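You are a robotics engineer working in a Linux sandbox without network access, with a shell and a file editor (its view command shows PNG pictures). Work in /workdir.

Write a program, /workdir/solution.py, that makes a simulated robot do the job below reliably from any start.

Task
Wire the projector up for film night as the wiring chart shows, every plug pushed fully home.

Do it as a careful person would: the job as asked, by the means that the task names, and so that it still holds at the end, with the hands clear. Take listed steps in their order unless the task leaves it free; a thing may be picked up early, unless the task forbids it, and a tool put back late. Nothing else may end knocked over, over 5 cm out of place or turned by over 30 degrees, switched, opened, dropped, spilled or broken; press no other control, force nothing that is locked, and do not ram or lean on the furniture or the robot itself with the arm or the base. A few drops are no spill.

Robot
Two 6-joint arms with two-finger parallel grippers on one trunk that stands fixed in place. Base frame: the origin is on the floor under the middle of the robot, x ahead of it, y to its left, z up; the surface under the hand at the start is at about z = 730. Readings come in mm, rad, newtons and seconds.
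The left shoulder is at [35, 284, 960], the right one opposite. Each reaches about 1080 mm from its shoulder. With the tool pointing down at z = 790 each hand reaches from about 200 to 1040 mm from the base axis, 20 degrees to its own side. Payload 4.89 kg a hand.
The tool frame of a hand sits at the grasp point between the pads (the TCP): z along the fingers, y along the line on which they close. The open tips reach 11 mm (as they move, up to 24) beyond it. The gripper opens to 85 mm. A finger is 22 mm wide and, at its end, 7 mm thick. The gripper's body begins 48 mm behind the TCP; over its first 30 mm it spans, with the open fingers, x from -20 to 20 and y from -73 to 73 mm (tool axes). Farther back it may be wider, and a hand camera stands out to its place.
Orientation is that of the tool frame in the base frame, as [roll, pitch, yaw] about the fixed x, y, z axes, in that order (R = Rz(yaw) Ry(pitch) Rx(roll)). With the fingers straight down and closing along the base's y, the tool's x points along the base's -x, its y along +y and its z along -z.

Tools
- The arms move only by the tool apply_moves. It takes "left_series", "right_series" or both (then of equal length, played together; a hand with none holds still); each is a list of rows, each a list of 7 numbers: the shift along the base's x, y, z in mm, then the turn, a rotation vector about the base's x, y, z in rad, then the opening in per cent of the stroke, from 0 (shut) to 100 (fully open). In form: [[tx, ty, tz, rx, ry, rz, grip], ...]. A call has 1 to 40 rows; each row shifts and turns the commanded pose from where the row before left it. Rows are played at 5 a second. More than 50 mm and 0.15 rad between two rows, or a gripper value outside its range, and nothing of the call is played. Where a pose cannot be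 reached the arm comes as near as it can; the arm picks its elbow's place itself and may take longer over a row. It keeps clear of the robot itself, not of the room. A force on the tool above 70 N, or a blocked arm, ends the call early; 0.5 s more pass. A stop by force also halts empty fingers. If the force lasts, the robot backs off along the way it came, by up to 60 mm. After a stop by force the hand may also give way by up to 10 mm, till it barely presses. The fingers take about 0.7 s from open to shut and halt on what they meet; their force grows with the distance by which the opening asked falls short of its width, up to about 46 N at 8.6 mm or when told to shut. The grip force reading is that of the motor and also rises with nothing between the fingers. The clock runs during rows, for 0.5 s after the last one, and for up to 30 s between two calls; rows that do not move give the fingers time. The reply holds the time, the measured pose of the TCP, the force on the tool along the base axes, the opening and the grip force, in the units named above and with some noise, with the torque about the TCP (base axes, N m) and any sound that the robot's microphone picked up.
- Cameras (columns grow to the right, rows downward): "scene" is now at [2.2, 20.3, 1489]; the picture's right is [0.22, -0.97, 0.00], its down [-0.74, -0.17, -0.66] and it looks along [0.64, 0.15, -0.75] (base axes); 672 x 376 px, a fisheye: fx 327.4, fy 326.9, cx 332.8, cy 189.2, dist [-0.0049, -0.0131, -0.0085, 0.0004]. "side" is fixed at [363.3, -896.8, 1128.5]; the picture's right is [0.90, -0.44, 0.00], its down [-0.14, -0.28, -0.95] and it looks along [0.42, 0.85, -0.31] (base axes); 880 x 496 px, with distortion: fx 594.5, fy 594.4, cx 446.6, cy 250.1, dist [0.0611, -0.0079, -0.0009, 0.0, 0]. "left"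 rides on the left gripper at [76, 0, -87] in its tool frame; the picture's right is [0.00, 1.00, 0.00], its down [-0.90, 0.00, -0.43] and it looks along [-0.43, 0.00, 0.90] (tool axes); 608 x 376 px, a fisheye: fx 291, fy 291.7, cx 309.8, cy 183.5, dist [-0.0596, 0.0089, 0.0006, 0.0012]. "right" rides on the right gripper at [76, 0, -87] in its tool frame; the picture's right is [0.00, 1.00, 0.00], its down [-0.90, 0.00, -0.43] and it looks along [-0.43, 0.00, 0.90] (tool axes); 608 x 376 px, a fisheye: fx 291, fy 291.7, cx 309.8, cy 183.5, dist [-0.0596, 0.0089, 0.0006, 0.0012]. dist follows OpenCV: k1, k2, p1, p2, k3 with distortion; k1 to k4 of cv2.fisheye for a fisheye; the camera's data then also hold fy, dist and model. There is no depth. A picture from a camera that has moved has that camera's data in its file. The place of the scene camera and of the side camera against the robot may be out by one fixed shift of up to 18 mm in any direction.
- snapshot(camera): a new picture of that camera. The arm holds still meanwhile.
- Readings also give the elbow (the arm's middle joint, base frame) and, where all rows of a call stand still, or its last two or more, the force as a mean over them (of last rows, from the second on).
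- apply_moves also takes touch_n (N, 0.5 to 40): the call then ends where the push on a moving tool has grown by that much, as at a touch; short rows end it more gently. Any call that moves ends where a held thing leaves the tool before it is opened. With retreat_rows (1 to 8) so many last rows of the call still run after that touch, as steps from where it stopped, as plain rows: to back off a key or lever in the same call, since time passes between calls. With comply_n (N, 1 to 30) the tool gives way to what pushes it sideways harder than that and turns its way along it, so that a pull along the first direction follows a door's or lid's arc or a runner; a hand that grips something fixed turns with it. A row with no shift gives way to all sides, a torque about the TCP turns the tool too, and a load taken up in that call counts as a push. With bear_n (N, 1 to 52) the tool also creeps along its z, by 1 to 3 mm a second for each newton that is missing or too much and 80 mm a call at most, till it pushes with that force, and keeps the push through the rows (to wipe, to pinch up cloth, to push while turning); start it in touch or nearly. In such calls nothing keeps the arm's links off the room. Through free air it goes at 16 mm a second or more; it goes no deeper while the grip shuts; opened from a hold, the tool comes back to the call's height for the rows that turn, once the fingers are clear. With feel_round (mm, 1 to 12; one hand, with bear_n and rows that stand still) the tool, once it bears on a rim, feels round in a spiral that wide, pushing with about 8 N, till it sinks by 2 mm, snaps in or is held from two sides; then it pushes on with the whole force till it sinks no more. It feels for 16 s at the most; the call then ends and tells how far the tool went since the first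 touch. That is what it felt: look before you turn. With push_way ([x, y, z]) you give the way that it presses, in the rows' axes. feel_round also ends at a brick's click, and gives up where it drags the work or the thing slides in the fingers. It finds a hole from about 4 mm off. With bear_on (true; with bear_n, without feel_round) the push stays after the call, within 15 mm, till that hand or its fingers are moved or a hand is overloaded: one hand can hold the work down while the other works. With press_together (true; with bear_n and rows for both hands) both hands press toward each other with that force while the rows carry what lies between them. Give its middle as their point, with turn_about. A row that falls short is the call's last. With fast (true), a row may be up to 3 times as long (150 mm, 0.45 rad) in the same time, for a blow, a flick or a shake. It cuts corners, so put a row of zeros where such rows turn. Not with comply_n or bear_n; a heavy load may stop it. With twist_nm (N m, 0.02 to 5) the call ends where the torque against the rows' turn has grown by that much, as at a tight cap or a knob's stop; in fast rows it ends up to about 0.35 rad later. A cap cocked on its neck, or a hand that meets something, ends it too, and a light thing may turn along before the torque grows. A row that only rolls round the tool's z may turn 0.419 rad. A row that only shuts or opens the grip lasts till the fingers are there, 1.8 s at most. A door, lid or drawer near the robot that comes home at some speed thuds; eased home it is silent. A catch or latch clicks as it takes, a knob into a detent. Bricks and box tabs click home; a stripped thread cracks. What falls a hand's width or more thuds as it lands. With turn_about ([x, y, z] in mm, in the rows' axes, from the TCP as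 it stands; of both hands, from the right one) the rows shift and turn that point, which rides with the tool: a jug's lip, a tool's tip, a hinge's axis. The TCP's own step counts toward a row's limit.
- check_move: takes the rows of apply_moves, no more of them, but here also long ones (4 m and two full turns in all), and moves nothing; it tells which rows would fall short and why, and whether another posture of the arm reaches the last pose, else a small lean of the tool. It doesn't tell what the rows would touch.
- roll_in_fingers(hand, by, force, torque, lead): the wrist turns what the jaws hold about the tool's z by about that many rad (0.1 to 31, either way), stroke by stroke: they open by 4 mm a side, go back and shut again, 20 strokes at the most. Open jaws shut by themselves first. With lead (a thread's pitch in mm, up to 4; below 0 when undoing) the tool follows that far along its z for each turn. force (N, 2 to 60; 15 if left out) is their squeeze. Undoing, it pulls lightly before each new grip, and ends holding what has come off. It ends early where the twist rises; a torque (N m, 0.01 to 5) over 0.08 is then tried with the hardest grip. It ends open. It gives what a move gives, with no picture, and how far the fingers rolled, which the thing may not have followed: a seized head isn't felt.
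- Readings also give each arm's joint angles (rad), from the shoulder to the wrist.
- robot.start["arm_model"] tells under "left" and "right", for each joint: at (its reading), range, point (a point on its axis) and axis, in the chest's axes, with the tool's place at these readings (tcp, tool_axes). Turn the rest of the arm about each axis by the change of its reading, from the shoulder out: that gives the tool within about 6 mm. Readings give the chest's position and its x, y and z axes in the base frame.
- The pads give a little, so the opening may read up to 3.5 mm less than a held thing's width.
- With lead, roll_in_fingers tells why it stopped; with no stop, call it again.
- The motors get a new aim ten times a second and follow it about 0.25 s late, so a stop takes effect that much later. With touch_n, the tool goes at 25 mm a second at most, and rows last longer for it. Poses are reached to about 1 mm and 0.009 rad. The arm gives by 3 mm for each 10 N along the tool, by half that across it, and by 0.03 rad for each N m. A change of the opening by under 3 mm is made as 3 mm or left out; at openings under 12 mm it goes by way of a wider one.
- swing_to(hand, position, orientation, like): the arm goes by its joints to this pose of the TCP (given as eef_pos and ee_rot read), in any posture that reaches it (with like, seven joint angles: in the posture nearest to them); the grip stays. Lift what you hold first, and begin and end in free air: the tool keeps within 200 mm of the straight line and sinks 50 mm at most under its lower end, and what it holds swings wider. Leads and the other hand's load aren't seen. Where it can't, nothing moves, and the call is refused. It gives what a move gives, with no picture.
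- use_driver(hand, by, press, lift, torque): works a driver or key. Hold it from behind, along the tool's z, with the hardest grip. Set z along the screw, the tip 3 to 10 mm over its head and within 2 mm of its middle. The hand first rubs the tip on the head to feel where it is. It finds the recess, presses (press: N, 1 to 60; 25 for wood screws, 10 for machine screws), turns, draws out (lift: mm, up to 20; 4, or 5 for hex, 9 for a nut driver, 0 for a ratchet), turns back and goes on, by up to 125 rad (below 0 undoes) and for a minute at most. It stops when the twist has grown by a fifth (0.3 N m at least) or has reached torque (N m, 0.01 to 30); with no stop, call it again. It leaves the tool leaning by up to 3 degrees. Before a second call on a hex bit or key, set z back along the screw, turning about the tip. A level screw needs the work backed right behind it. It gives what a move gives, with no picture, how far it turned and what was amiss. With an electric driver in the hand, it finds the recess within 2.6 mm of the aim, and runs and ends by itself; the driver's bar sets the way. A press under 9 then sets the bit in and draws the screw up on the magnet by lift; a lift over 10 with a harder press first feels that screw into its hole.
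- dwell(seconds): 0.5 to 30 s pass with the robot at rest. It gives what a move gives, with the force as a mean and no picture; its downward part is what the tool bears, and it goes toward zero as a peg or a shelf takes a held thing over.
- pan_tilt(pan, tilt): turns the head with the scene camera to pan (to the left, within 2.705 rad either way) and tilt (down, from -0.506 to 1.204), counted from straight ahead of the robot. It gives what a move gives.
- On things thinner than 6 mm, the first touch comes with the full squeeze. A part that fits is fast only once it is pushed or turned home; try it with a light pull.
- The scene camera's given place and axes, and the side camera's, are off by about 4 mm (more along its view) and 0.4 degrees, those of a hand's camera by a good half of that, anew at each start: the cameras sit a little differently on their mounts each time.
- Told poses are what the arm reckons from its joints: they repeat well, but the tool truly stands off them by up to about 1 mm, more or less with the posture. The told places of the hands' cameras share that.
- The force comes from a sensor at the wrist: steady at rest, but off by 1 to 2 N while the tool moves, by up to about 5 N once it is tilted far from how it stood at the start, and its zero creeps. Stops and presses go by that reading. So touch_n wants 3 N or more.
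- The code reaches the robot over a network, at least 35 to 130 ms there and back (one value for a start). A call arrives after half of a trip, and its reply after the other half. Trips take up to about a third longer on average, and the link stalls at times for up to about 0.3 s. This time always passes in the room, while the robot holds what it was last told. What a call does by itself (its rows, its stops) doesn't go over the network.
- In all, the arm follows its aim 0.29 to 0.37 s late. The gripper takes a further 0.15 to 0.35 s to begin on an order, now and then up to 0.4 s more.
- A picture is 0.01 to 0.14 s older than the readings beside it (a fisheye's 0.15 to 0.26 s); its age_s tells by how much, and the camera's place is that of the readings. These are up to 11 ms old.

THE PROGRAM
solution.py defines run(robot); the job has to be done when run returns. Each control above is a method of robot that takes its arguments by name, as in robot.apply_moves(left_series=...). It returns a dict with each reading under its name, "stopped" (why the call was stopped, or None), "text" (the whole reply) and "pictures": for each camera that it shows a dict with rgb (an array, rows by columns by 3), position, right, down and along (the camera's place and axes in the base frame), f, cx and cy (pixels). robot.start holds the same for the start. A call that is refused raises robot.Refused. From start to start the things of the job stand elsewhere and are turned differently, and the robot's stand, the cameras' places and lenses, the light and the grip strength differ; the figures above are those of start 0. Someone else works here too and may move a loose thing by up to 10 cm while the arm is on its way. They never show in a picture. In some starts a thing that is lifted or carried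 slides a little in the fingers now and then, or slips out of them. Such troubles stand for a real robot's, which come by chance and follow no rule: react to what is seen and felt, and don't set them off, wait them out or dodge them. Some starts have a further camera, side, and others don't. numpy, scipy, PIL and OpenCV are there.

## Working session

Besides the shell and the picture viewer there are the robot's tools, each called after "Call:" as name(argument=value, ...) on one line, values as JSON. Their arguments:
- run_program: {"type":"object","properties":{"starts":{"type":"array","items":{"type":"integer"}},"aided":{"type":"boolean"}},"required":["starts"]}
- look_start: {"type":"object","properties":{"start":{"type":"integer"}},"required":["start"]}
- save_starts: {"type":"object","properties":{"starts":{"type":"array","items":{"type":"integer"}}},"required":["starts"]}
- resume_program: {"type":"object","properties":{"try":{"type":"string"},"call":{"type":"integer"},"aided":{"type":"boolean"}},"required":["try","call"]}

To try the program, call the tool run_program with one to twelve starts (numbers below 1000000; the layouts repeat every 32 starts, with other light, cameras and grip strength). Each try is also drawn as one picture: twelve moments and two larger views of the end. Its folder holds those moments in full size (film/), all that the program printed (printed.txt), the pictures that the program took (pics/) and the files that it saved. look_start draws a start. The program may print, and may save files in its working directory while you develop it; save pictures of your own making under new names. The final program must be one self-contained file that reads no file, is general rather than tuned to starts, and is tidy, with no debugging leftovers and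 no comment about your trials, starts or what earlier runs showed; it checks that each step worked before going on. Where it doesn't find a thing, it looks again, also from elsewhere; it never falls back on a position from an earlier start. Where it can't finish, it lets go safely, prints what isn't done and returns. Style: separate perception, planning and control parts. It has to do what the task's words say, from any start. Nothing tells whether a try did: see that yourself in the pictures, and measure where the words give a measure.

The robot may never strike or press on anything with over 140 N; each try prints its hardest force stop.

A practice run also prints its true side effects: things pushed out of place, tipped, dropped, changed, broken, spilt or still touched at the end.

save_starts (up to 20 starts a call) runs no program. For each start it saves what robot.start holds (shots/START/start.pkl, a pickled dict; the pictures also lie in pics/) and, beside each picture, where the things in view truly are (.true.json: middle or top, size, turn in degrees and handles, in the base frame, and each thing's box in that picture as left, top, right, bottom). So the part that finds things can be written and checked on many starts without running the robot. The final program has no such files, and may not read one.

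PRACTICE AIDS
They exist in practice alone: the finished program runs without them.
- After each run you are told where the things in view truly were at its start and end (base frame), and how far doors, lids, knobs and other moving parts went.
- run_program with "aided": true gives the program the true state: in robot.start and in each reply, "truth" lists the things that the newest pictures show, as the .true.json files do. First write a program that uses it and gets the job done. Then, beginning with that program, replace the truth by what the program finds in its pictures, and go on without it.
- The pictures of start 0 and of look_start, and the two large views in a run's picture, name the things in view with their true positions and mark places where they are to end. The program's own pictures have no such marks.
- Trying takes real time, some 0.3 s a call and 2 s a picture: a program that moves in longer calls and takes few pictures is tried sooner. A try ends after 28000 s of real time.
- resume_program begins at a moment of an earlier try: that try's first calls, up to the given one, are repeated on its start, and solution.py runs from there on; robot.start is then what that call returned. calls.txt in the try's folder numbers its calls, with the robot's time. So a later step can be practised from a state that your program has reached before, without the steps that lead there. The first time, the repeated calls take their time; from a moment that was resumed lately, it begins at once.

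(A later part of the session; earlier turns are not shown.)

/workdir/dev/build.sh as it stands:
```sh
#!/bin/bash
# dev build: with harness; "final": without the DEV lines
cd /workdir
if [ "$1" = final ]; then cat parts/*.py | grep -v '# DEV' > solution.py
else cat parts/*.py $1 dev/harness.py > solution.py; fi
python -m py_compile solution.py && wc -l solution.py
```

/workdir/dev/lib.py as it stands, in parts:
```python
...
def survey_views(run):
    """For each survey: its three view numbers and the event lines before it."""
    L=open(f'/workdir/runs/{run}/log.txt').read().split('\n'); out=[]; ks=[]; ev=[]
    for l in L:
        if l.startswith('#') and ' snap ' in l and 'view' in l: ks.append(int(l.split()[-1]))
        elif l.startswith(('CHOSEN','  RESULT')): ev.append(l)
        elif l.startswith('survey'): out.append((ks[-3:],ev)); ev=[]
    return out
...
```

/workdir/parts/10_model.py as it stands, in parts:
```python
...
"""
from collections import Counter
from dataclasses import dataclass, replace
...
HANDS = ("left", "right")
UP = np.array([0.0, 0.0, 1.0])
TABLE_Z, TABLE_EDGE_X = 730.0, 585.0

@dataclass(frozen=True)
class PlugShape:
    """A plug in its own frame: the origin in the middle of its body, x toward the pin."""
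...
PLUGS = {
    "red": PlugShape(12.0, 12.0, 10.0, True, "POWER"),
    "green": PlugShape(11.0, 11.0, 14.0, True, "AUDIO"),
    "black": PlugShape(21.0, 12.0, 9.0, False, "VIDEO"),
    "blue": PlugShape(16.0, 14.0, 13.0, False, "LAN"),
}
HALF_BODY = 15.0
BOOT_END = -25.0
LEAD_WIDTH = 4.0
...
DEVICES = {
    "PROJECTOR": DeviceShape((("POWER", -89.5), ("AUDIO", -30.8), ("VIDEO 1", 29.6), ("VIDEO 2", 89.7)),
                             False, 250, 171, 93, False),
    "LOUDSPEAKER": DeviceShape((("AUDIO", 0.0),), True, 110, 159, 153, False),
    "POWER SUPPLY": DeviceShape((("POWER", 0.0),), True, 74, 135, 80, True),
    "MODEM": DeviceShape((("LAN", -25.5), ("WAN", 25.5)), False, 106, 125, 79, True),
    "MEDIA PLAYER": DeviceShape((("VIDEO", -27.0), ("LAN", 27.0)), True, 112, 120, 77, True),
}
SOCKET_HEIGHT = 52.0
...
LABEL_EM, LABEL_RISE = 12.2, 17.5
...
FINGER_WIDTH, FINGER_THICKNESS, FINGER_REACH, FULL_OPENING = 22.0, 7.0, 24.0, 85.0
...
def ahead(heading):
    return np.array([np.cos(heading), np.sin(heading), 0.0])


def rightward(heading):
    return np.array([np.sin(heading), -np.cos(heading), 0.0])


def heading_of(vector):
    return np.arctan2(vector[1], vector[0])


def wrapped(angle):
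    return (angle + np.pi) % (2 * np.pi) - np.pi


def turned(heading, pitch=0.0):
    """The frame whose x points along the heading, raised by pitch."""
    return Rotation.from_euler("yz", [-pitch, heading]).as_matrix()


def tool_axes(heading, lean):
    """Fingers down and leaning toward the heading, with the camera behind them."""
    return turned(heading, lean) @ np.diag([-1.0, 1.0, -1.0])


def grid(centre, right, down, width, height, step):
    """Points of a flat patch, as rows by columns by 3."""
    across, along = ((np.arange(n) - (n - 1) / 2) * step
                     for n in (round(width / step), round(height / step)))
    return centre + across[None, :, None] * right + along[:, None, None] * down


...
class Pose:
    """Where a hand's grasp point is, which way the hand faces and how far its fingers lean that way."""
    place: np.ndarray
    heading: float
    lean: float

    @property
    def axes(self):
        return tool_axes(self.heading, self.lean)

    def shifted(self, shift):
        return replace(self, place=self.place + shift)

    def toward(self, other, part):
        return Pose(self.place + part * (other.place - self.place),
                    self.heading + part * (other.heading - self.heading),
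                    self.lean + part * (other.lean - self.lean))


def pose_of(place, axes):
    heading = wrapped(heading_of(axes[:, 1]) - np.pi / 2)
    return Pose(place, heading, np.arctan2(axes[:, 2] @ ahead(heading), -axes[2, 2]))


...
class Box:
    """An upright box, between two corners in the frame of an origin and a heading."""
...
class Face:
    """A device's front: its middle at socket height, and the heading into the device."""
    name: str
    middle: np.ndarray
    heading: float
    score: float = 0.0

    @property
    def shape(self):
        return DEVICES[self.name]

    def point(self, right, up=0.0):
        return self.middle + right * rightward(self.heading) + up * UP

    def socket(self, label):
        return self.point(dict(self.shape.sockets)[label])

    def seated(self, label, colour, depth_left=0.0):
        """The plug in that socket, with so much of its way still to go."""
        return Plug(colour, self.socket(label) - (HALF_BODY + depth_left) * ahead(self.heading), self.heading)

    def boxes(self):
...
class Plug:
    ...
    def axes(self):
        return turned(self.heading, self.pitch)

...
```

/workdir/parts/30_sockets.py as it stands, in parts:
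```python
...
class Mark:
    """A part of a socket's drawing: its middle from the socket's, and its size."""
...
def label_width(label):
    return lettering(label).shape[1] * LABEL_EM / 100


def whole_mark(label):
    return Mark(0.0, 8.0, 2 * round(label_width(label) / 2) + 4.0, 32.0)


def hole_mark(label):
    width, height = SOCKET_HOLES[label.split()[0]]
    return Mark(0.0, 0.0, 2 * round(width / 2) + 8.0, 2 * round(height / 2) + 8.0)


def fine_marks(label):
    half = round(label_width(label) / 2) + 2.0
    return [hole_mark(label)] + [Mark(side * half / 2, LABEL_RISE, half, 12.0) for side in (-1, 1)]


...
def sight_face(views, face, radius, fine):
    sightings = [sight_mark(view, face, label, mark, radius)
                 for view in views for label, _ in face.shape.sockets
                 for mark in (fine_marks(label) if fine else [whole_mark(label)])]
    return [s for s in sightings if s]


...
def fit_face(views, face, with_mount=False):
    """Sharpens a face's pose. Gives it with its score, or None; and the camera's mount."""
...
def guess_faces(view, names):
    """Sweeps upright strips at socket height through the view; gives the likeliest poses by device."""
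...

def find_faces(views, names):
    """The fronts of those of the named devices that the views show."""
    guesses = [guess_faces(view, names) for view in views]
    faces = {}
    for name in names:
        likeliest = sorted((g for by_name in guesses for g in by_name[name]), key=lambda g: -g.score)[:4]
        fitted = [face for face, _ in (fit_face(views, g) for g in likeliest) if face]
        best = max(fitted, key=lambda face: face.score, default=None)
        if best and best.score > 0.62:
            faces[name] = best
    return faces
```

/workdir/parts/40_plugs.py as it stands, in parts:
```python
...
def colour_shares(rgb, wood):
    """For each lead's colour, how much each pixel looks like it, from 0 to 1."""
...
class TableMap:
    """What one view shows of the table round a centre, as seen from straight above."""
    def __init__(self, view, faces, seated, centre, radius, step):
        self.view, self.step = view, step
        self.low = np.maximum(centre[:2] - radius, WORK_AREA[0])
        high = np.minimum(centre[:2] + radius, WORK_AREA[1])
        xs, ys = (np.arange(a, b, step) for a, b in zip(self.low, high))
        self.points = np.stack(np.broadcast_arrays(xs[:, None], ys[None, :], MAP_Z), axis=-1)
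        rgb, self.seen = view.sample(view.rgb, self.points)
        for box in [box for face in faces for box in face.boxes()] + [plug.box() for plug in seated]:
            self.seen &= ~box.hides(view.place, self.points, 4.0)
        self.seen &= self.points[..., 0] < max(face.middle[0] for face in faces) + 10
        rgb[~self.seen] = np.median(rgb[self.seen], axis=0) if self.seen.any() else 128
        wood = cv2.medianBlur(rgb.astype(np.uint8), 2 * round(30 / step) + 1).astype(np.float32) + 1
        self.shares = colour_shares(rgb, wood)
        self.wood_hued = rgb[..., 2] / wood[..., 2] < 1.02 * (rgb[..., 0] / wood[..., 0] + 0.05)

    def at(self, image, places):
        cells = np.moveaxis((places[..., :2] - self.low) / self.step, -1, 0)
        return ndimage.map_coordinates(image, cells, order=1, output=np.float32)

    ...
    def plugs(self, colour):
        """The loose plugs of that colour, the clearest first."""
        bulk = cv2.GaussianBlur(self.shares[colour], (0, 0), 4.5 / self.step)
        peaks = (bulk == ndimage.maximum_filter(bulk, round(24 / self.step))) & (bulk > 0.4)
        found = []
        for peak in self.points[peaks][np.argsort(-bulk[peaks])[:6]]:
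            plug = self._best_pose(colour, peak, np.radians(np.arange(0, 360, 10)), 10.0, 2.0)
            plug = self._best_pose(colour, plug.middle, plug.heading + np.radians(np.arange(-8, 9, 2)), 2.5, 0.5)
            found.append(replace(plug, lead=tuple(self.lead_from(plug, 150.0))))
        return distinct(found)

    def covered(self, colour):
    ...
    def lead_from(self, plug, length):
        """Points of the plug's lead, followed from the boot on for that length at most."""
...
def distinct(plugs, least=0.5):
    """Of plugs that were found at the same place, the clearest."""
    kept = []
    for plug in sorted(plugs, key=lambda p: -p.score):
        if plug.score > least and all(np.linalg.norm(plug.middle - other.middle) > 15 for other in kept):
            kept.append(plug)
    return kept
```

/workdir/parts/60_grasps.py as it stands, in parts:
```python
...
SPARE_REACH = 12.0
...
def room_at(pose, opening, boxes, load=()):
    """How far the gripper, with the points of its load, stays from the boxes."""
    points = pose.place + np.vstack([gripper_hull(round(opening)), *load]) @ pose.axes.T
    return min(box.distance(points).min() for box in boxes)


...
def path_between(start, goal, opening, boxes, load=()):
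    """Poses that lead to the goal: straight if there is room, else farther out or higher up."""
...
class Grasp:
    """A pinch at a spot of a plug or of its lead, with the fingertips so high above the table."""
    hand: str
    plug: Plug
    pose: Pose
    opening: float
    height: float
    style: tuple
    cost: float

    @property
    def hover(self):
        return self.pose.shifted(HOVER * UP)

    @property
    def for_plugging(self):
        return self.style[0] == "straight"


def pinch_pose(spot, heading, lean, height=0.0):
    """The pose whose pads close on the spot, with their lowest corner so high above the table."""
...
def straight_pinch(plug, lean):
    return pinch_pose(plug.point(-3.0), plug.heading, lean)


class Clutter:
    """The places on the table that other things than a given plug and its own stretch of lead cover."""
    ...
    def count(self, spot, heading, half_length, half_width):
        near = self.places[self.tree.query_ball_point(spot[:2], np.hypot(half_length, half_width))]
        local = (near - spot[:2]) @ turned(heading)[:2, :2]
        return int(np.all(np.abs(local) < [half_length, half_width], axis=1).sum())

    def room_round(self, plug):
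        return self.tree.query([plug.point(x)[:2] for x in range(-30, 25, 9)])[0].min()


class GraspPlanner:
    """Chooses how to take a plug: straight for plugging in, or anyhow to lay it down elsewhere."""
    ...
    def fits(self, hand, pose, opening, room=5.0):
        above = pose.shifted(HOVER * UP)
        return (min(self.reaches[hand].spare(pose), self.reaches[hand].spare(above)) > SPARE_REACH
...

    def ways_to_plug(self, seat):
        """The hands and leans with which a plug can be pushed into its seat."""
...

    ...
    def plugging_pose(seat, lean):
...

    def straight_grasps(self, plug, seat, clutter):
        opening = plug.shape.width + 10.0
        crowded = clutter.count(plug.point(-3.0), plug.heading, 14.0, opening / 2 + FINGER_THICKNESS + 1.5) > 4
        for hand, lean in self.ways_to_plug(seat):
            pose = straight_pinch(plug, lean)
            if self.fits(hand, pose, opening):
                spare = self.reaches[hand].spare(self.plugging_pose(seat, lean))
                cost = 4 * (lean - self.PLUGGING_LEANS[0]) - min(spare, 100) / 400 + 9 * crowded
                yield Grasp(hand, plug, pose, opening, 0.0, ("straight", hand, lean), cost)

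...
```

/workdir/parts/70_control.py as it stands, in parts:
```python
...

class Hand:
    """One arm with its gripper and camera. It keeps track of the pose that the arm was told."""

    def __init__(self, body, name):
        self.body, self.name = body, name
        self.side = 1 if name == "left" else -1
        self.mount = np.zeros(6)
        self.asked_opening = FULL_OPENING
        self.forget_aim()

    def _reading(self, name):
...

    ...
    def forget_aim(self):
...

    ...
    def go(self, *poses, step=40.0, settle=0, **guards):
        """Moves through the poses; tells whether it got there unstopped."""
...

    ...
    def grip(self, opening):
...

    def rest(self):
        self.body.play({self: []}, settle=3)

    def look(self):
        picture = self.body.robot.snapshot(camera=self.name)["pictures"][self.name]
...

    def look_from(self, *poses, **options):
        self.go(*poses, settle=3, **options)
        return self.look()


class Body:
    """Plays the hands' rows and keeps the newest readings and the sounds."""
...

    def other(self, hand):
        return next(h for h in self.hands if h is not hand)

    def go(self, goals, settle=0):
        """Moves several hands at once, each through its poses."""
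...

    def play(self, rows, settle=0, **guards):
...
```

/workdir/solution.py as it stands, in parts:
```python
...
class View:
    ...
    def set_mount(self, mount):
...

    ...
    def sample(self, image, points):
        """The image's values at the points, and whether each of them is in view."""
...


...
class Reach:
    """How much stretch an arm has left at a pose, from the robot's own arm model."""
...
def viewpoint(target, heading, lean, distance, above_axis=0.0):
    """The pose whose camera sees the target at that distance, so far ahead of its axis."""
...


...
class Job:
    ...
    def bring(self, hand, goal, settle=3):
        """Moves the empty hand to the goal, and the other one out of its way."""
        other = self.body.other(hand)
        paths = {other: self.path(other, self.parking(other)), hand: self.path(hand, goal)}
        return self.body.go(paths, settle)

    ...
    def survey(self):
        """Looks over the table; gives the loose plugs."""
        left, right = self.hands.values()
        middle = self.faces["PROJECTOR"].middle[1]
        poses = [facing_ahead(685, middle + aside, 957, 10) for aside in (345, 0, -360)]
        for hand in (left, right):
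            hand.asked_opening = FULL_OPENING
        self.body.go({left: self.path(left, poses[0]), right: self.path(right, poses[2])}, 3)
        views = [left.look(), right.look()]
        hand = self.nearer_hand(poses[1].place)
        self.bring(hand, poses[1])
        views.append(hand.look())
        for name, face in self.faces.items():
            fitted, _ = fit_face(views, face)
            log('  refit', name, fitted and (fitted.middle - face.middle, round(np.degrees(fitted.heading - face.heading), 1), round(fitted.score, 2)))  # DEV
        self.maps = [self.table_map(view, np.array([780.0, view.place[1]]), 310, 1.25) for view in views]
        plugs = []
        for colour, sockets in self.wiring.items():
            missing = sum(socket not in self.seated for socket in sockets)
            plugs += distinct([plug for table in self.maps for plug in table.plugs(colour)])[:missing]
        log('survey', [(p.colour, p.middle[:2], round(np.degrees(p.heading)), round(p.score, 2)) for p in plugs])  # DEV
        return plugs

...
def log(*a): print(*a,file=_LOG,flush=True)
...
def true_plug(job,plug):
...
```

View /workdir/view/a.png

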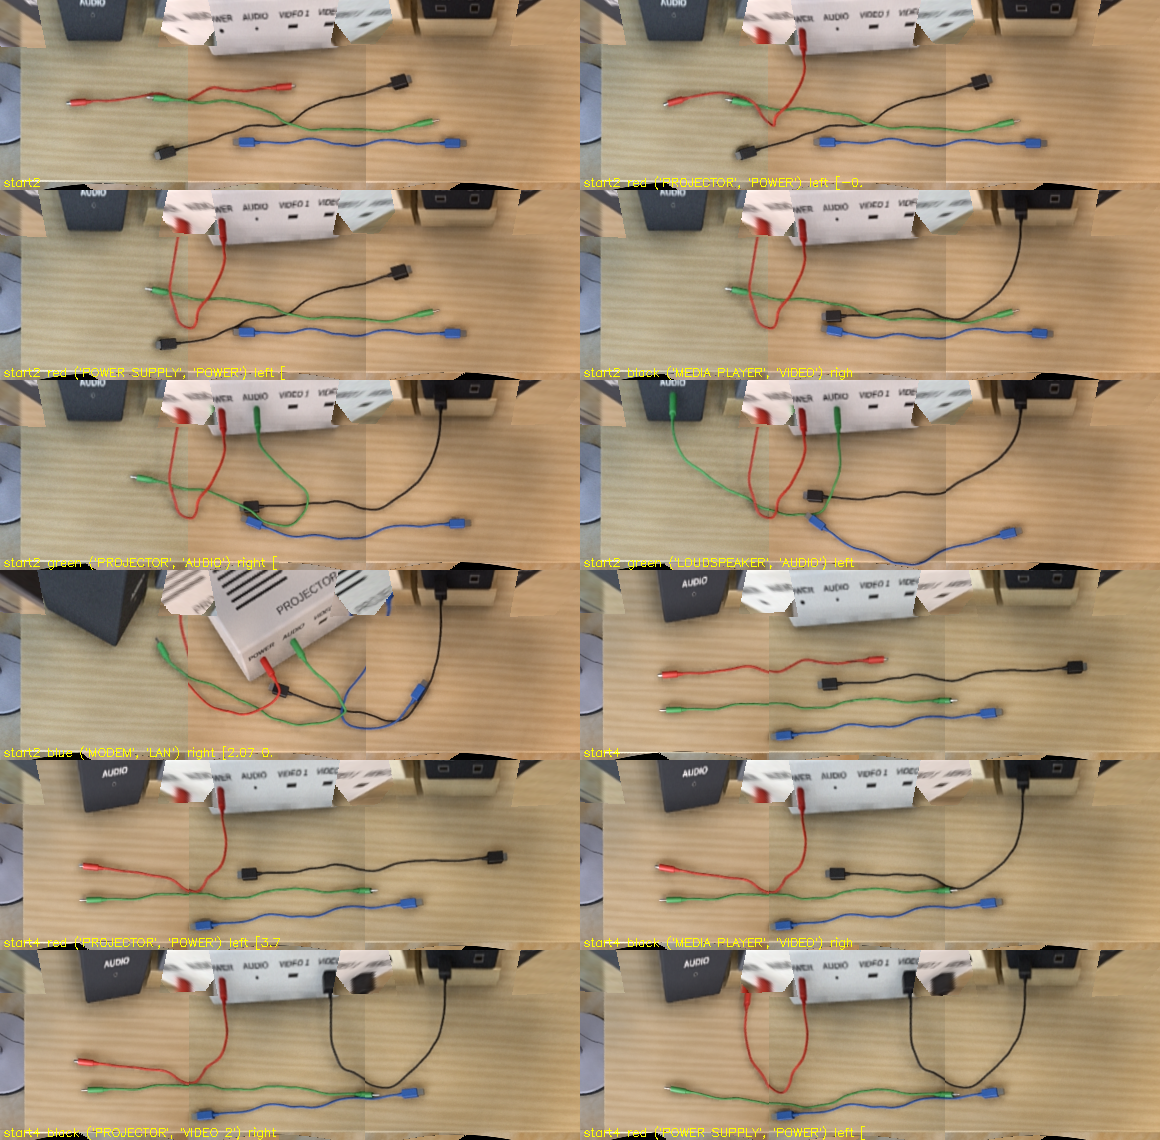

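```bash
cd /workdir; cp -r parts /tmp/parts_009; python - <<'E'
import re
def sub(path, old, new):
    s=open(path).read(); assert old in s, (path, old); open(path,'w').write(s.replace(old,new,1))
m='parts/10_model.py'
sub(m,'(("POWER", -89.5), ("AUDIO", -30.8), ("VIDEO 1", 29.6), ("VIDEO 2", 89.7))','(("POWER", -90.0), ("AUDIO", -30.0), ("VIDEO 1", 30.0), ("VIDEO 2", 90.0))')
sub(m,'(("LAN", -25.5), ("WAN", 25.5))','(("LAN", -26.0), ("WAN", 26.0))')
sub(m,'(("VIDEO", -27.0), ("LAN", 27.0))','(("VIDEO", -28.0), ("LAN", 28.0))')
sub(m,'''    """A device's front: its middle at socket height, and the heading into the device."""
    name: str
    middle: np.ndarray
    heading: float
    score: float = 0.0
''','''    """A device's front: its middle at socket height, the heading into it, and the sockets that have a plug."""
    name: str
    middle: np.ndarray
    heading: float
    score: float = 0.0
    taken: frozenset = frozenset()
''')
sub(m,'''    def socket(self, label):
        return self.point(dict(self.shape.sockets)[label])

    def seated(self, label, colour, depth_left=0.0):
        """The plug in that socket, with so much of its way still to go."""
        return Plug(colour, self.socket(label) - (HALF_BODY + depth_left) * ahead(self.heading), self.heading)
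''','''    def seated(self, label, colour):
        """The plug as it sits home in that socket."""
        middle = self.point(dict(self.shape.sockets)[label]) - HALF_BODY * ahead(self.heading)
        return Plug(colour, np.array([*middle[:2], TABLE_Z + SOCKET_HEIGHT]), self.heading)
''')
s=open(m).read()
i=s.index('@dataclass\nclass Plug:')
s=s[:i]+'''@dataclass(eq=False)
class Plug:
    colour: str
    middle: np.ndarray
    heading: float
    score: float = 0.0
    lead: tuple = ()

    @property
    def shape(self):
        return PLUGS[self.colour]

    def point(self, along):
        return self.middle + along * ahead(self.heading)

    def box(self):
        across, up = self.shape.width / 2, self.shape.height / 2
        return Box(self.middle, self.heading, (BOOT_END, -across, -up), (HALF_BODY + self.shape.pin, across, up))


@dataclass(frozen=True)
class Socket:
    """A socket that the chart names, and the colour of the lead that goes into it."""
    device: str
    label: str
    colour: str

    def __str__(self):
        return f"{self.colour} lead into {self.device} {self.label}"

'''
open(m,'w').write(s)

k='parts/30_sockets.py'
sub(k,'''def fine_marks(label):
    half = round(label_width(label) / 2) + 2.0
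    return [hole_mark(label)] + [Mark(side * half / 2, LABEL_RISE, half, 12.0) for side in (-1, 1)]
''','''def marks_of(face, label, fine):
    """What there is to see of a socket, as a whole or in parts; a plug hides the hole."""
    half, taken = round(label_width(label) / 2) + 2.0, label in face.taken
    if not fine:
        return [Mark(0.0, LABEL_RISE, 2 * half, 16.0) if taken else whole_mark(label)]
    halves = [Mark(side * half / 2, LABEL_RISE, half, 12.0) for side in (-1, 1)]
    return halves if taken else [hole_mark(label)] + halves
''')
sub(k,'''                 for view in views for label, _ in face.shape.sockets
                 for mark in (fine_marks(label) if fine else [whole_mark(label)])]''','''                 for view in views for label, _ in face.shape.sockets for mark in marks_of(face, label, fine)]''')
s=open(k).read()
i=s.index('def find_faces(')
s=s[:i]+'''def find_faces(views, taken):
    """The fronts that the views show, of the devices that are given with their taken sockets."""
    guesses = [guess_faces(view, taken) for view in views]
    fitted = []
    for name in taken:
        likeliest = sorted((g for by_name in guesses for g in by_name[name]), key=lambda g: -g.score)[:4]
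        fitted += [fit_face(views, replace(guess, taken=taken[name]))[0] for guess in likeliest]
    faces = {}
    for face in sorted(filter(None, fitted), key=lambda face: -face.score):
        if face.score > 0.72 and all(np.linalg.norm(face.middle - other.middle) > 70 for other in faces.values()):
            faces.setdefault(face.name, face)
    return faces

'''
open(k,'w').write(s)

p='parts/40_plugs.py'
sub(p,'''        self.shares = colour_shares(rgb, wood)
''','''        self.wood = np.median(wood, axis=(0, 1))
        self.shares = colour_shares(rgb, wood)
''')
sub(p,'''            found.append(replace(plug, lead=tuple(self.lead_from(plug, 150.0))))
        return distinct(found)
''','''            nose = np.array([plug.point(along) for along in (18, 22, 26, 30)])
            unseen = 1 - self.at(self.seen.astype(np.float32), nose).mean()
            found.append(replace(plug, score=plug.score - 0.25 * unseen, lead=tuple(self.lead_from(plug, 150.0))))
        return distinct(found)

    def shows_seated(self, plug):
        """How plainly the view shows a seated plug's boot and lead, from 0 to 1; None if they are out of it."""
        points = grid(plug.point(BOOT_END + 3), rightward(plug.heading), ahead(plug.heading), 16, 30, 1.0)
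        rgb, seen = self.view.sample(self.view.rgb, points)
        return float(colour_shares(rgb, self.wood)[plug.colour].max(axis=1).mean()) if seen.all() else None
''')

g='parts/60_grasps.py'
sub(g,'''    @property
    def for_plugging(self):''','''    @property
    def lookout(self):
        """The pose from which the hand sees the plug and the spot."""
        aside = self.plug.middle - self.spot
        return self.hover.shifted(aside + 0.4 * np.linalg.norm(aside) * UP)

    @property
    def for_plugging(self):''')
sub(g,'''    plug: Plug
    pose: Pose
    opening: float''','''    plug: Plug
    spot: np.ndarray
    pose: Pose
    opening: float''')
s=open(g).read()
i=s.index('    def straight_grasps(')
s=s[:i]+'''    def straight_grasps(self, task, clutter):
        plug = task.plug
        opening = plug.shape.width + 10.0
        crowded = clutter.count(plug.point(-3.0), plug.heading, 14.0, opening / 2 + FINGER_THICKNESS + 1.5) > 4
        for hand, lean in self.ways_to_plug(task.seat):
            pose = straight_pinch(plug, lean)
            if self.fits(hand, pose, opening):
                spare = self.reaches[hand].spare(self.plugging_pose(task.seat, lean))
                cost = (4 * (lean - self.PLUGGING_LEANS[0]) - min(spare, 100) / 400
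                        + 9 * crowded / (1 + task.tries.total()))
                yield Grasp(hand, plug, plug.middle, pose, opening, 0.0, ("straight", hand, lean), cost)

    def shifting_grasps(self, plug, clutter):
        spots = [(plug.middle, plug.heading, plug.shape.width, 0.0)]
        for k in range(2, len(plug.lead) - 1, 3):
            spot = np.array([*plug.lead[k][:2], TABLE_Z + LEAD_WIDTH / 2])
            spots.append((spot, heading_of(plug.lead[k - 1] - plug.lead[k + 1]), LEAD_WIDTH, 6.0 * k - BOOT_END))
        for spot, heading, width, back in spots:
            covered = clutter.count(spot, heading, 14.0, width / 2 - 1) > 4
            for skew, lean in ((0, 5), (0, 15), (180, 5), (25, 20), (-25, 20), (45, 30), (-45, 30)):
                turn = np.radians(skew)
                opening = width / abs(np.cos(turn)) + FINGER_WIDTH * abs(np.tan(turn)) + 10.0
                crowded = clutter.count(spot, heading + turn, 14.0, opening / 2 + FINGER_THICKNESS + 1.5) > 4
                high = crowded and lean <= 5 and not back
                height = LEAD_WIDTH + 0.3 if high else 0.0
                pose = pinch_pose(spot, wrapped(heading + turn), np.radians(0 if high else lean), height)
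                cost = (2 + (1 + back / 100 if back else 0) + abs(np.sin(turn)) + 0.3 * (skew == 180)
                        + 5 * covered + (0.8 if high else 5 * crowded))
                for hand in HANDS:
                    if self.fits(hand, pose, opening, room=4.0):
                        comfort = min(self.reaches[hand].spare(pose), 150) / 600
                        yield Grasp(hand, plug, spot, pose, opening, height, ("shift", back, skew), cost - comfort)

    def best_grasp(self, task, clutter, hand_at_hand=None):
        """The cheapest grasp; those in a style that was tried in vain cost more."""
        def priced(grasps):
            return [replace(g, cost=g.cost + 1.2 * task.tries[g.style] - 0.3 * (g.hand == hand_at_hand))
                    for g in grasps]

        grasps = [] if task.keep_out else priced(self.straight_grasps(task, clutter))
        if min((g.cost for g in grasps), default=np.inf) > 1.5:
            grasps += priced(self.shifting_grasps(task.plug, clutter))
        return min(grasps, key=lambda g: g.cost, default=None)

    def resting_places(self, task):
        """Ways to lay the plug down, each with what it costs to get there and the turn that it takes."""
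        plug, options = task.plug, []
        for shift in grid(np.zeros(3), ahead(0.0), rightward(0.0), 340, 460, 20.0).reshape(-1, 3):
            middle = np.array([*plug.middle[:2], TABLE_Z + plug.shape.height / 2]) + shift
            if task.free_area.distance(middle) > 0 or (task.keep_out and task.keep_out.distance(middle) < 20):
                continue
            cost = np.linalg.norm(shift) / 100 + np.linalg.norm(middle - task.seat.middle) / 150
            if task.other_end is not None:
                span = max(np.linalg.norm(plug.middle - task.other_end), 230.0)
                cost += max(0.0, np.linalg.norm(middle - task.other_end) - span) / 15
            for turn in np.radians([0, -30, 30, -60, 60, -90, 90]):
                lying = replace(plug, middle=middle, heading=wrapped(plug.heading + turn))
                options.append((cost + 0.8 * abs(turn) + 2 * max(0.0, abs(lying.heading) - 1.8), turn, lying))
        return sorted(options, key=lambda option: option[0])

    def resting_pose(self, task, grasp, clutter):
        """Where the hand can lay the plug down, free to be taken straight."""
        best_cost, best_pose = np.inf, grasp.pose
        ways = self.ways_to_plug(task.seat)
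        for cost, turn, lying in self.resting_places(task):
            if cost > best_cost:
                break
            cost += max(0.0, lying.shape.width / 2 + 26 - clutter.room_round(lying)) / 4
            place = lying.middle + turned(turn) @ (grasp.pose.place - task.plug.middle)
            pose = Pose(np.array([*place[:2], grasp.pose.place[2]]), grasp.pose.heading + turn, grasp.pose.lean)
            if (cost < best_cost and self.fits(grasp.hand, pose, 40, room=8.0)
                    and any(self.fits(hand, straight_pinch(lying, lean), 30, room=25.0) for hand, lean in ways)):
                best_cost, best_pose = cost, pose
        return best_pose

'''
open(g,'w').write(s)
E
cat > parts/65_order.py <<'E'

# =============================================================================
# Planning: the order of the work
# =============================================================================

@dataclass
class Task:
    """A loose plug to be plugged in, or just to be moved out of the area that another lead will cover."""
    plug: Plug
    socket: Socket
    seat: Plug
    other_end: np.ndarray
    free_area: Box
    tries: Counter
    keep_out: Box = None


class Bench:
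    """The devices, the sockets that the chart names, and how far the work has come."""

    def __init__(self):
        self.faces, self.sockets = {}, []
        self.tries = defaultdict(Counter)

    def is_done(self, socket):
        return socket.label in self.faces[socket.device].taken

    def mark(self, socket, done):
        face = self.faces[socket.device]
        face.taken = face.taken | {socket.label} if done else face.taken - {socket.label}

    def to_do(self, colour=None):
        return [s for s in self.sockets if not self.is_done(s) and colour in (None, s.colour)]

    def seat(self, socket):
        return self.faces[socket.device].seated(socket.label, socket.colour)

    def seated_plugs(self):
        return [self.seat(socket) for socket in self.sockets if self.is_done(socket)]

    def boxes(self):
        return [box for face in self.faces.values() for box in face.boxes()] + [p.box() for p in self.seated_plugs()]

    def free_area(self):
        """The part of the table where plugs may be laid down."""
        ys = [face.middle[1] for face in self.faces.values()]
        return Box(np.zeros(3), 0.0, (TABLE_EDGE_X + 50, min(ys) - 180, 0), (1000, max(ys) + 80, 2000))

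    def partner(self, socket):
        return next(other for other in self.sockets if other.colour == socket.colour and other != socket)

    def is_outer(self, socket):
        middle = np.mean([self.seat(other).middle[1] for other in self.sockets])
        return abs(self.seat(socket).middle[1] - middle) > abs(self.seat(self.partner(socket)).middle[1] - middle)

    def lead_area(self, socket):
        """The area that the lead will arch over, or close off, once this socket has its plug."""
        here, there = (self.seat(s).middle for s in (socket, self.partner(socket)))
        if self.is_done(self.partner(socket)):
            ys, depth = (here[1], there[1]), 230
        else:
            ys, depth = (here[1], here[1] + 80 * np.sign(there[1] - here[1])), 190
        return Box(np.zeros(3), 0.0, (min(here[0], there[0]) - depth, min(ys) - 25, 0), (1100, max(ys) + 25, 2000))

    def task_for(self, plug, plugs):
        free = sorted(self.to_do(plug.colour), key=lambda socket: self.seat(socket).middle[1])
        twins = [other for other in plugs if other.colour == plug.colour and other is not plug]
        on_left = plug.middle[1] > twins[0].middle[1] if twins else plug.heading > 0
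        socket = free[-1] if on_left else free[0]
        if self.is_done(self.partner(socket)):
            twins = [self.seat(self.partner(socket))]
        return Task(plug, socket, self.seat(socket), twins[0].middle if twins else None, self.free_area(),
                    self.tries[socket])

    def in_the_way(self, task, tasks):
        """The tasks whose plugs this one's lead would cover. Inner plugs get drawn back by their outer ends."""
        area, closes = self.lead_area(task.socket), self.is_done(self.partner(task.socket))
        return [other for other in tasks
                if other.plug.colour != task.plug.colour and area.distance(other.plug.middle) < 0
                and (closes or self.is_outer(other.socket) or self.is_done(self.partner(other.socket)))]

    def order(self, plugs):
        """What can be done next, the best first: outer ends before inner ones, and no lead over a loose plug."""
        tasks = [self.task_for(plug, plugs) for plug in plugs]

        def cost(task):
            area = self.lead_area(task.socket)
            covering = sum(8 if area.distance(other.seat.middle) < 0 else 5 for other in self.in_the_way(task, tasks))
            inner = 0 if self.is_outer(task.socket) else 9 if self.is_done(self.partner(task.socket)) else 15
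            return covering + inner + 0.5 * task.tries.total() ** 1.5 - task.plug.middle[0] / 200

        ordered = []
        for task in sorted(tasks, key=cost):
            if self.is_done(self.partner(task.socket)):
                ordered += [replace(other, keep_out=self.lead_area(task.socket))
                            for other in self.in_the_way(task, tasks) if other.tries.total() < 3]
            ordered.append(task)
        return ordered

E
sed -i 's/^from collections import Counter$/from collections import Counter, defaultdict/' parts/10_model.py
python - <<'E'
def sub(path, old, new):
    s=open(path).read(); assert old in s, (path, old); open(path,'w').write(s.replace(old,new,1))
c='/workdir/parts/70_control.py'
sub(c,'''class Hand:
''','''class Setback(Exception):
    """A step did not work out; the job goes on from a new look at the table."""


class Hand:
''')
sub(c,'''    @property
    def opening(self):''','''    @property
    def torque(self):
        return np.array(self._reading("ft_torque"), float)

    @property
    def opening(self):''')
sub(c,'''    def rest(self):
        self.body.play({self: []}, settle=3)

''','')
sub(c,'''    def look_from(self, *poses, **options):
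        self.go(*poses, settle=3, **options)
        return self.look()

''','')
sub(c,'''    def other(self, hand):''','''    def heard(self, sound):
        return any(sound in line for line in self.sounds)

    def other(self, hand):''')
E
cat > parts/75_insertion.py <<'E'


class Insertion:
    """Feels a held plug into its socket and pushes it till it snaps home."""

    SEARCH = ((0, 0), (0, 2.2), (0, -2.2), (2, 0), (-2, 0), (0, 4.4), (0, -4.4),
              (2, 2.2), (-2, 2.2), (2, -2.2), (-2, -2.2))
    TOUCH, PROBE, BY_FRICTION, FROM_BEHIND = 2.5, 8.5, 24.0, 56.0
    GIVE = 0.3
    MOST_SLIDE = 60.0

    def __init__(self, hand, held, lean, seat):
        """held is the place of the plug's middle in the tool frame."""
        self.hand, self.held, self.lean, self.seat = hand, held, lean, seat
        self.zero_force, self.zero_torque = hand.force, hand.torque

    def pose(self, depth, right=0.0, up=0.0):
        """The hand's pose with the pin's tip so deep in the socket."""
        middle = self.seat.point(depth - self.seat.shape.pin) + right * rightward(self.seat.heading) + up * UP
        return Pose(middle - tool_axes(self.seat.heading, self.lean) @ self.held, self.seat.heading, self.lean)

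    @property
    def depth(self):
        middle = self.hand.place + self.hand.axes @ self.held
        return self.seat.shape.pin + (middle - self.seat.middle) @ ahead(self.seat.heading)

    @property
    def inward(self):
        return ahead(self.hand.aim.heading)

    @property
    def push(self):
        return (self.zero_force - self.hand.force) @ self.inward

    @property
    def snapped(self):
        return self.hand.body.heard("snap")

    def ease_off(self, more=0.0):
        self.hand.shift(-(self.GIVE * max(self.push - 2.0, 0.0) + more) * self.inward, step=3, settle=2)

    def probe(self, start, offset):
        """Pushes lightly at a place; gives the depths of the first touch and of the stop."""
        for _ in range(2):
            self.hand.go(self.pose(start, *offset), step=3, settle=2)
        self.zero_force, self.zero_torque = self.hand.force, self.hand.torque
        log('  TRY', self.seat.colour, self.hand.name, offset)  # DEV
        touch = np.inf
        while self.push < self.PROBE and not self.snapped:
            if self.depth > self.seat.shape.pin + 5 or not self.hand.shift(self.inward, settle=2):
                raise Setback("the pin meets no socket")
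            log('    in', np.array([self.depth, self.push]), (self.hand.force - self.zero_force)[1:], self.snapped)  # DEV
            if self.push > self.TOUCH:
                touch = min(touch, self.depth)
        return touch, self.depth

    def find_hole(self):
        """In the hole the pin sinks as the push grows; on the case it stops dead."""
        start, stops = -6.0, {}
        if not self.hand.go(self.pose(start), step=4, touch_n=5):
            start = self.depth - 5.0
        for offset in self.SEARCH:
            touch, stops[offset] = self.probe(start, offset)
            deepest = max(stops, key=stops.get)
            sank = stops[deepest] - min(stops.values()) > 1.3
            if self.snapped or stops[offset] - touch > 0.7 or (sank and deepest == offset):
                return
            start = min(stops.values()) - 3.0
            self.ease_off(self.depth - start)
            if sank:
                self.probe(start, deepest)
                return
        raise Setback("the pin does not find its hole")

    def drive(self, most_push):
        """Pushes in small steps, giving way sideways and turning with a device that slides."""
        while not self.snapped and self.push < most_push and self.depth < self.seat.shape.pin + self.MOST_SLIDE:
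            force, torque = self.hand.force - self.zero_force, self.hand.torque - self.zero_torque
            mouth = self.hand.axes @ self.held + HALF_BODY * self.inward
            moment = (torque - np.cross(mouth, force))[2]
            turn = np.clip(0.025 * (moment - np.clip(moment, -0.04, 0.04)), -0.008, 0.008)
            aside = np.clip(0.1 * (force + self.push * self.inward), -0.6, 0.6)
            aim = self.hand.aim
            place = aim.place + 1.2 * self.inward + aside + mouth - turned(turn) @ mouth
            if not self.hand.go(Pose(place, aim.heading + turn, aim.lean), settle=2):
                break
            log('    dr', np.array([self.depth, self.push]), (self.hand.force - self.zero_force)[1:], round(moment, 2), round(np.degrees(aim.heading), 1), self.hand.opening, self.snapped)  # DEV
        self.ease_off()

    def take_from_behind(self):
        """Takes the half-seated plug by its boot, so that the fingers' edges push on its body."""
        hand, width = self.hand, self.seat.shape.width
        hand.grip(width + 9)
        edge = hand.axes @ [-FINGER_WIDTH / 2, 0, FINGER_REACH]
        for shift in (hand.axes @ self.held + (BOOT_END + 2) * self.inward - 2.5 * UP - edge, -6.0 * self.inward):
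            hand.shift(shift, step=5, settle=2)
            self.held = self.held - hand.axes.T @ shift
            hand.grip(0.0)
            log('  BEHIND', hand.opening, hand.force - self.zero_force); hand.look()  # DEV
            if 1.5 < hand.opening < width - 2:
                return
            hand.grip(width + 9)
        raise Setback("the plug is not in its socket")

    def run(self):
        self.hand.body.sounds.clear()
        self.find_hole()
        self.drive(self.BY_FRICTION)
        if not self.snapped:
            self.take_from_behind()
            self.drive(self.FROM_BEHIND)
        if not self.snapped:
            raise Setback("the plug does not snap home")

E
cat > parts/80_job.py <<'E'

# =============================================================================
# The job
# =============================================================================

WIRING = [Socket("POWER SUPPLY", "POWER", "red"), Socket("PROJECTOR", "POWER", "red"),
          Socket("LOUDSPEAKER", "AUDIO", "green"), Socket("PROJECTOR", "AUDIO", "green"),
          Socket("MEDIA PLAYER", "VIDEO", "black"), Socket("PROJECTOR", "VIDEO 2", "black"),
          Socket("MODEM", "LAN", "blue"), Socket("MEDIA PLAYER", "LAN", "blue")]
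CARRY_Z, SNAG_FORCE, MOST_STEPS = 835.0, 8.0, 26


def facing_ahead(x, y, z, lean_degrees=0.0):
    return Pose(np.array([x, y, z], float), 0.0, np.radians(lean_degrees))


class Job:

    def __init__(self, robot):
        self.body = Body(robot)
        self.hands = {hand.name: hand for hand in self.body.hands}
        self.reaches = {name: Reach(robot.start, name) for name in HANDS}
        self.bench = Bench()
        self.maps = []

    def planner(self):
        return GraspPlanner(self.reaches, self.bench.boxes())

    def table_map(self, view, centre, radius, step):
        return TableMap(view, list(self.bench.faces.values()), self.bench.seated_plugs(), centre, radius, step)

    # ---- moving about

    @staticmethod
    def parking(hand):
        return facing_ahead(540, 600 * hand.side, 1000)

    def path(self, hand, goal, load=()):
        if not self.bench.faces:
            return [goal]
        return path_between(hand.aim, goal, max(hand.opening, hand.asked_opening), self.bench.boxes(), load)

    def bring(self, hand, goal):
        """Moves the empty hand to the goal, and the other one out of its way."""
        other = self.body.other(hand)
        self.body.go({other: self.path(other, self.parking(other)), hand: self.path(hand, goal)}, settle=3)

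    def within_reach(self, hand, pose):
        """The pose, or one nearer and higher that the hand reaches with room to spare."""
        while self.bench.faces and room_at(pose, hand.asked_opening, self.bench.boxes()) < 5:
            pose = pose.shifted(np.array([-5.0, 0.0, 5.0]))
        while self.reaches[hand.name].spare(pose) < SPARE_REACH + 5 and pose.place[0] > 400:
            pose = pose.shifted(np.array([-7.0, 7.0 * hand.side, 0.0]))
        return pose

    def look_from(self, hand, pose):
        self.bring(hand, self.within_reach(hand, pose))
        return hand.look()

    def look_in_pair(self, left_pose, right_pose):
        goals = dict(zip(self.body.hands, (left_pose, right_pose)))
        for hand in goals:
            hand.asked_opening = FULL_OPENING
        self.body.go({hand: self.path(hand, self.within_reach(hand, pose)) for hand, pose in goals.items()}, settle=3)
        return [hand.look() for hand in goals]

    # ---- looking

    def find_devices(self, names):
        faces, views = self.bench.faces, []
        taken = {name: faces[name].taken if name in faces else frozenset() for name in names}
        for x, stations in ((730, ((280, -150), (80, -370))), (640, ((380, -50), (180, -480))),
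                            (690, ((330, -260), (0, -560)))):
            for left_y, right_y in stations:
                views += self.look_in_pair(facing_ahead(x, left_y, 925, 42), facing_ahead(x, right_y, 925, 42))
            found = find_faces(views, taken)
            log('FOUND', list(found.values()))  # DEV
            faces.update(found)
            if len(found) == len(names):
                return views
        raise Setback("cannot find the " + ", ".join(set(names) - set(found)))

    def calibrate(self, hand):
        """Finds how the hand's camera sits on its mount, from views of the projector's front."""
        face = self.bench.faces["PROJECTOR"]
        views = [self.look_from(hand, viewpoint(face.point(-50 * hand.side, 10), face.heading + np.radians(heading),
                                                np.radians(lean), distance, np.radians(above)))
                 for heading, lean, distance, above in ((0, 45, 230, 0), (-38, 35, 230, -3), (-38, 5, 230, 0),
                                                        (0, 0, 210, 0), (38, 5, 230, 0), (38, 35, 230, -3),
                                                        (0, 30, 170, 8), (0, 15, 230, -15))]
        fitted, mount = fit_face(views, face, with_mount=True)
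        log(hand.name, fitted, mount[:3], np.degrees(mount[3:]))  # DEV
        hand.mount, self.bench.faces["PROJECTOR"] = mount, fitted

    def follow_devices(self, views):
        """Keeps up with the devices that stand loose; tells whether the views showed them all."""
        for name, face in self.bench.faces.items():
            if not face.shape.plinth:
                fitted, _ = fit_face(views, face)
                log('  refit', name, fitted and (fitted.middle - face.middle, round(np.degrees(fitted.heading - face.heading), 1), round(fitted.score, 2)))  # DEV
                if fitted is None or fitted.score < 0.65:
                    return False
                if np.linalg.norm((fitted.middle - face.middle)[:2]) > 5:
                    self.bench.faces[name] = fitted
        return True

    def survey(self):
        """Looks over the table; gives the loose plugs."""
        bench = self.bench
        left, middle, right = (facing_ahead(685, bench.faces["PROJECTOR"].middle[1] + aside, 957, 10)
                               for aside in (345, 0, -360))
        views = self.look_in_pair(left, right)
        views.append(self.look_from(self.hands["left" if middle.place[1] > 0 else "right"], middle))
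        log('VIEWS')  # DEV
        if not self.follow_devices(views):
            self.find_devices([name for name, shape in DEVICES.items() if not shape.plinth])
        self.maps = [self.table_map(view, np.array([780.0, view.place[1]]), 310, 1.25) for view in views]
        log('  shown', [(s.colour, [x if x is None else round(x, 2) for x in (t.shows_seated(bench.seat(s)) for t in self.maps)]) for s in bench.sockets if bench.is_done(s)])  # DEV
        plugs = []
        for colour in PLUGS:
            plugs += distinct([plug for table in self.maps for plug in table.plugs(colour)])[:len(bench.to_do(colour))]
        log('survey', [(p.colour, p.middle[:2], round(np.degrees(p.heading)), round(p.score, 2)) for p in plugs])  # DEV
        return plugs

    def choose(self, plugs):
        planner = self.planner()
        for task in self.bench.order(plugs):
            grasp = planner.best_grasp(task, Clutter(self.maps, task.plug))
            if grasp:
                log('CHOSEN', task.socket, task.plug.middle[:2], grasp.hand, grasp.style, 'CLEAR' if task.keep_out else '')  # DEV
                return task, grasp
        raise Setback("no loose plug is in sight and in reach")

    def look_closely(self, task, grasp):
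        """Measures the plug with the hand that is to take it; gives the grasp as planned anew."""
        for _ in range(2):
            hand = self.hands[grasp.hand]
            hand.asked_opening = min(grasp.opening, 35.0)
            table = self.table_map(self.look_from(hand, grasp.lookout), task.plug.middle, 170, 0.8)
            near = [plug for plug in table.plugs(task.plug.colour)
                    if plug.score > 0.6 and np.linalg.norm(plug.middle - task.plug.middle) < 30]
            log('  close', [(p.middle[:2], round(np.degrees(p.heading)), round(p.score, 2)) for p in near], true_plug(self, task.plug))  # DEV
            if not near:
                raise Setback("the plug is not where it was seen")
            task.plug = near[0]
            grasp = self.planner().best_grasp(task, Clutter([table], task.plug), hand.name)
            if grasp is None:
                raise Setback("the plug cannot be reached")
            log('  grasp', grasp.hand, grasp.style, round(grasp.cost, 2), grasp.height)  # DEV
            if grasp.hand == hand.name:
                break
        return grasp

    # ---- taking, carrying and laying down

    def take(self, hand, grasp):
        hand.asked_opening = grasp.opening
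        self.bring(hand, grasp.hover)
        if hand.go(grasp.pose.shifted(14 * UP), step=5, settle=2, touch_n=5):
            if grasp.height:
                hand.go(grasp.pose, step=1.5, touch_n=4)
            elif hand.go(grasp.pose.shifted(4 * UP), step=2.5, touch_n=4):
                if hand.go(grasp.pose.shifted(-3 * UP), step=0.8, touch_n=4):
                    hand.forget_aim()
        short = hand.place[2] - grasp.pose.place[2]
        log('  touched', round(short, 2), hand.force)  # DEV
        if short > 5.5:
            raise Setback("something is in the fingers' way")
        hand.shift(0.0 * UP if grasp.height else 0.7 * UP, settle=2)
        hand.grip(0.0)
        log('  gripped', hand.opening, hand.place - grasp.pose.place)  # DEV
        if hand.opening < 1.5:
            raise Setback("the fingers closed on nothing")

    def carry(self, hand, *poses):
        """Moves what the hand holds, and stops at a pull on its lead."""
        width = hand.opening
        arrived = hand.go(*poses, step=5, settle=2, touch_n=SNAG_FORCE)
        if abs(hand.opening - width) > 2.0:
            raise Setback("the plug has slipped")
        if not arrived:
            log('  SNAG', hand.place, hand.force); hand.look()  # DEV
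            raise Setback("the lead is caught")

    def lift(self, hand, plug, z):
        start = hand.aim
        rise = z - start.place[2]
        back = -0.3 * rise * ahead(plug.heading)
        top = start.shifted(rise * UP + back)
        if room_at(top, hand.opening, self.bench.boxes()) < 10 or self.reaches[hand.name].spare(top) < SPARE_REACH:
            top = start.shifted(rise * UP)
        self.carry(hand, start.shifted(20 * UP), top)

    def lay_down(self, hand, pose):
        self.carry(hand, *self.path(hand, pose.shifted(max(hand.aim.place[2] - pose.place[2], 30.0) * UP)))
        if hand.go(pose.shifted(15 * UP), step=5, touch_n=5):
            hand.go(pose.shifted(1.0 * UP), step=2, touch_n=4)

    def let_go(self, hand):
        """Opens the fingers a little and draws them out upward."""
        if hand.asked_opening < hand.opening:
            hand.grip(hand.opening + 12)
        out = hand.aim.shifted(-35 * hand.axes[:, 2])
        free = hand.go(out, out.shifted(max(0.0, 880 - out.place[2]) * UP), step=5, touch_n=6)
        if not free: log('  HOOKED', hand.place, hand.force)  # DEV

    # ---- plugging in

    def measure_socket(self, hand, socket, load):
        face, seat, views = self.bench.faces[socket.device], self.bench.seat(socket), []
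        side = np.sign((hand.place - seat.middle) @ rightward(face.heading)) or 1.0
        for aside in (35 * side, -35 * side):
            place = seat.point(-60) + 75 * UP + aside * rightward(face.heading)
            pose = self.within_reach(hand, Pose(place, face.heading, np.radians(40)))
            self.carry(hand, *self.path(hand, pose, load))
            views.append(hand.look())
        fitted, _ = fit_face(views, face)
        log('  socket', fitted and (fitted.middle, fitted.middle - face.middle, round(np.degrees(fitted.heading), 1), round(fitted.score, 2)))  # DEV
        if fitted is None or fitted.score < 0.65:
            raise Setback("the socket is not where it was seen")
        self.bench.faces[socket.device] = fitted

    def plug_in(self, hand, task):
        plug, lean = task.plug, pose_of(hand.place, hand.axes).lean
        held = hand.axes.T @ (plug.middle - hand.place) * [1, 0, 1]
        load = [held + hand.axes.T @ ahead(plug.heading) * along for along in (0, HALF_BODY + plug.shape.pin)]
        hand.look()  # DEV
        self.lift(hand, plug, CARRY_Z)
        self.measure_socket(hand, task.socket, load)
        insertion = Insertion(hand, held, lean, self.bench.seat(task.socket))
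        self.carry(hand, insertion.pose(-35, up=25), insertion.pose(-18))
        hand.look()  # DEV
        try:
            insertion.run()
        except Setback:
            if hand.asked_opening < hand.opening:
                hand.go(insertion.pose(-45), step=4, touch_n=SNAG_FORCE + 4)
            raise
        log('  RESULT', task.socket, hand.name, round(insertion.depth, 1), self.body.sounds)  # DEV
        self.bench.mark(task.socket, True)

    # ---- one step, and the whole

    def handle(self, task, grasp):
        """Takes a plug, and plugs it in or lays it down in a better place."""
        hand = self.hands[grasp.hand]
        try:
            self.take(hand, grasp)
            if grasp.for_plugging and abs(hand.opening - task.plug.shape.width) < 1.5:
                self.plug_in(hand, task)
            else:
                rest = self.planner().resting_pose(task, grasp, Clutter(self.maps, task.plug))
                log('  rest', rest.place, round(np.degrees(rest.heading)))  # DEV
                self.lift(hand, task.plug, hand.place[2] + 40)
                self.lay_down(hand, rest)
        except Setback as setback:
            log('  SETBACK', setback)  # DEV
            if hand.asked_opening < hand.opening > 1.5:
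                self.put_back(hand, grasp)
        self.let_go(hand)
        hand.look()  # DEV

    def put_back(self, hand, grasp):
        try:
            self.carry(hand, hand.aim.shifted(max(0.0, CARRY_Z - 20 - hand.place[2]) * UP))
            self.lay_down(hand, grasp.pose)
        except Setback as setback:
            log('  SETBACK2', setback)  # DEV

    def run(self):
        views = self.find_devices(list(DEVICES))
        for hand in self.body.hands:
            self.calibrate(hand)
            for view in views[hand.side < 0::2]:
                view.set_mount(hand.mount)
        for name, face in self.bench.faces.items():
            if name != "PROJECTOR":
                self.bench.faces[name] = fit_face(views, face)[0] or face
        self.bench.sockets = WIRING
        for _ in range(MOST_STEPS):
            plugs = self.survey()
            if not self.bench.to_do():
                break
            try:
                task, grasp = self.choose(plugs)
            except Setback as setback:
                log('  SETBACK', setback)  # DEV
                break
            try:
                grasp = self.look_closely(task, grasp)
                self.handle(task, grasp)
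            except Setback as setback:
                log('  SETBACK', setback)  # DEV
            task.tries[grasp.style] += 1
        self.body.go({hand: self.path(hand, self.parking(hand)) for hand in self.body.hands})
        print("not done:", [str(s) for s in self.bench.to_do()], _ + 1)


def run(robot):
    Job(robot).run()
E
python - <<'E'
s=open('/workdir/dev/lib.py').read()
s=s.replace("elif l.startswith('survey'): out.append((ks[-3:],ev)); ev=[]","elif l.startswith('VIEWS'): out.append((ks[-3:],ev)); ev=[]")
s=s.replace("elif l.startswith(('CHOSEN','  RESULT')): ev.append(l)","elif l.startswith(('CHOSEN','  RESULT','  SETBACK','  rest')): ev.append(l)")
open('/workdir/dev/lib.py','w').write(s)
E
cat > /tmp/test_behind.py <<'E'

_init=Insertion.__init__
def _init2(self,*a):
    _init(self,*a)
    _N.append(1)
    if len(_N)%3==1: self.BY_FRICTION=9.0
_N=[]
Insertion.__init__=_init2
E
dev/build.sh /tmp/test_behind.py; python -m pyflakes solution.py 2>/dev/null | head
```

```text
1559 solution.py
```

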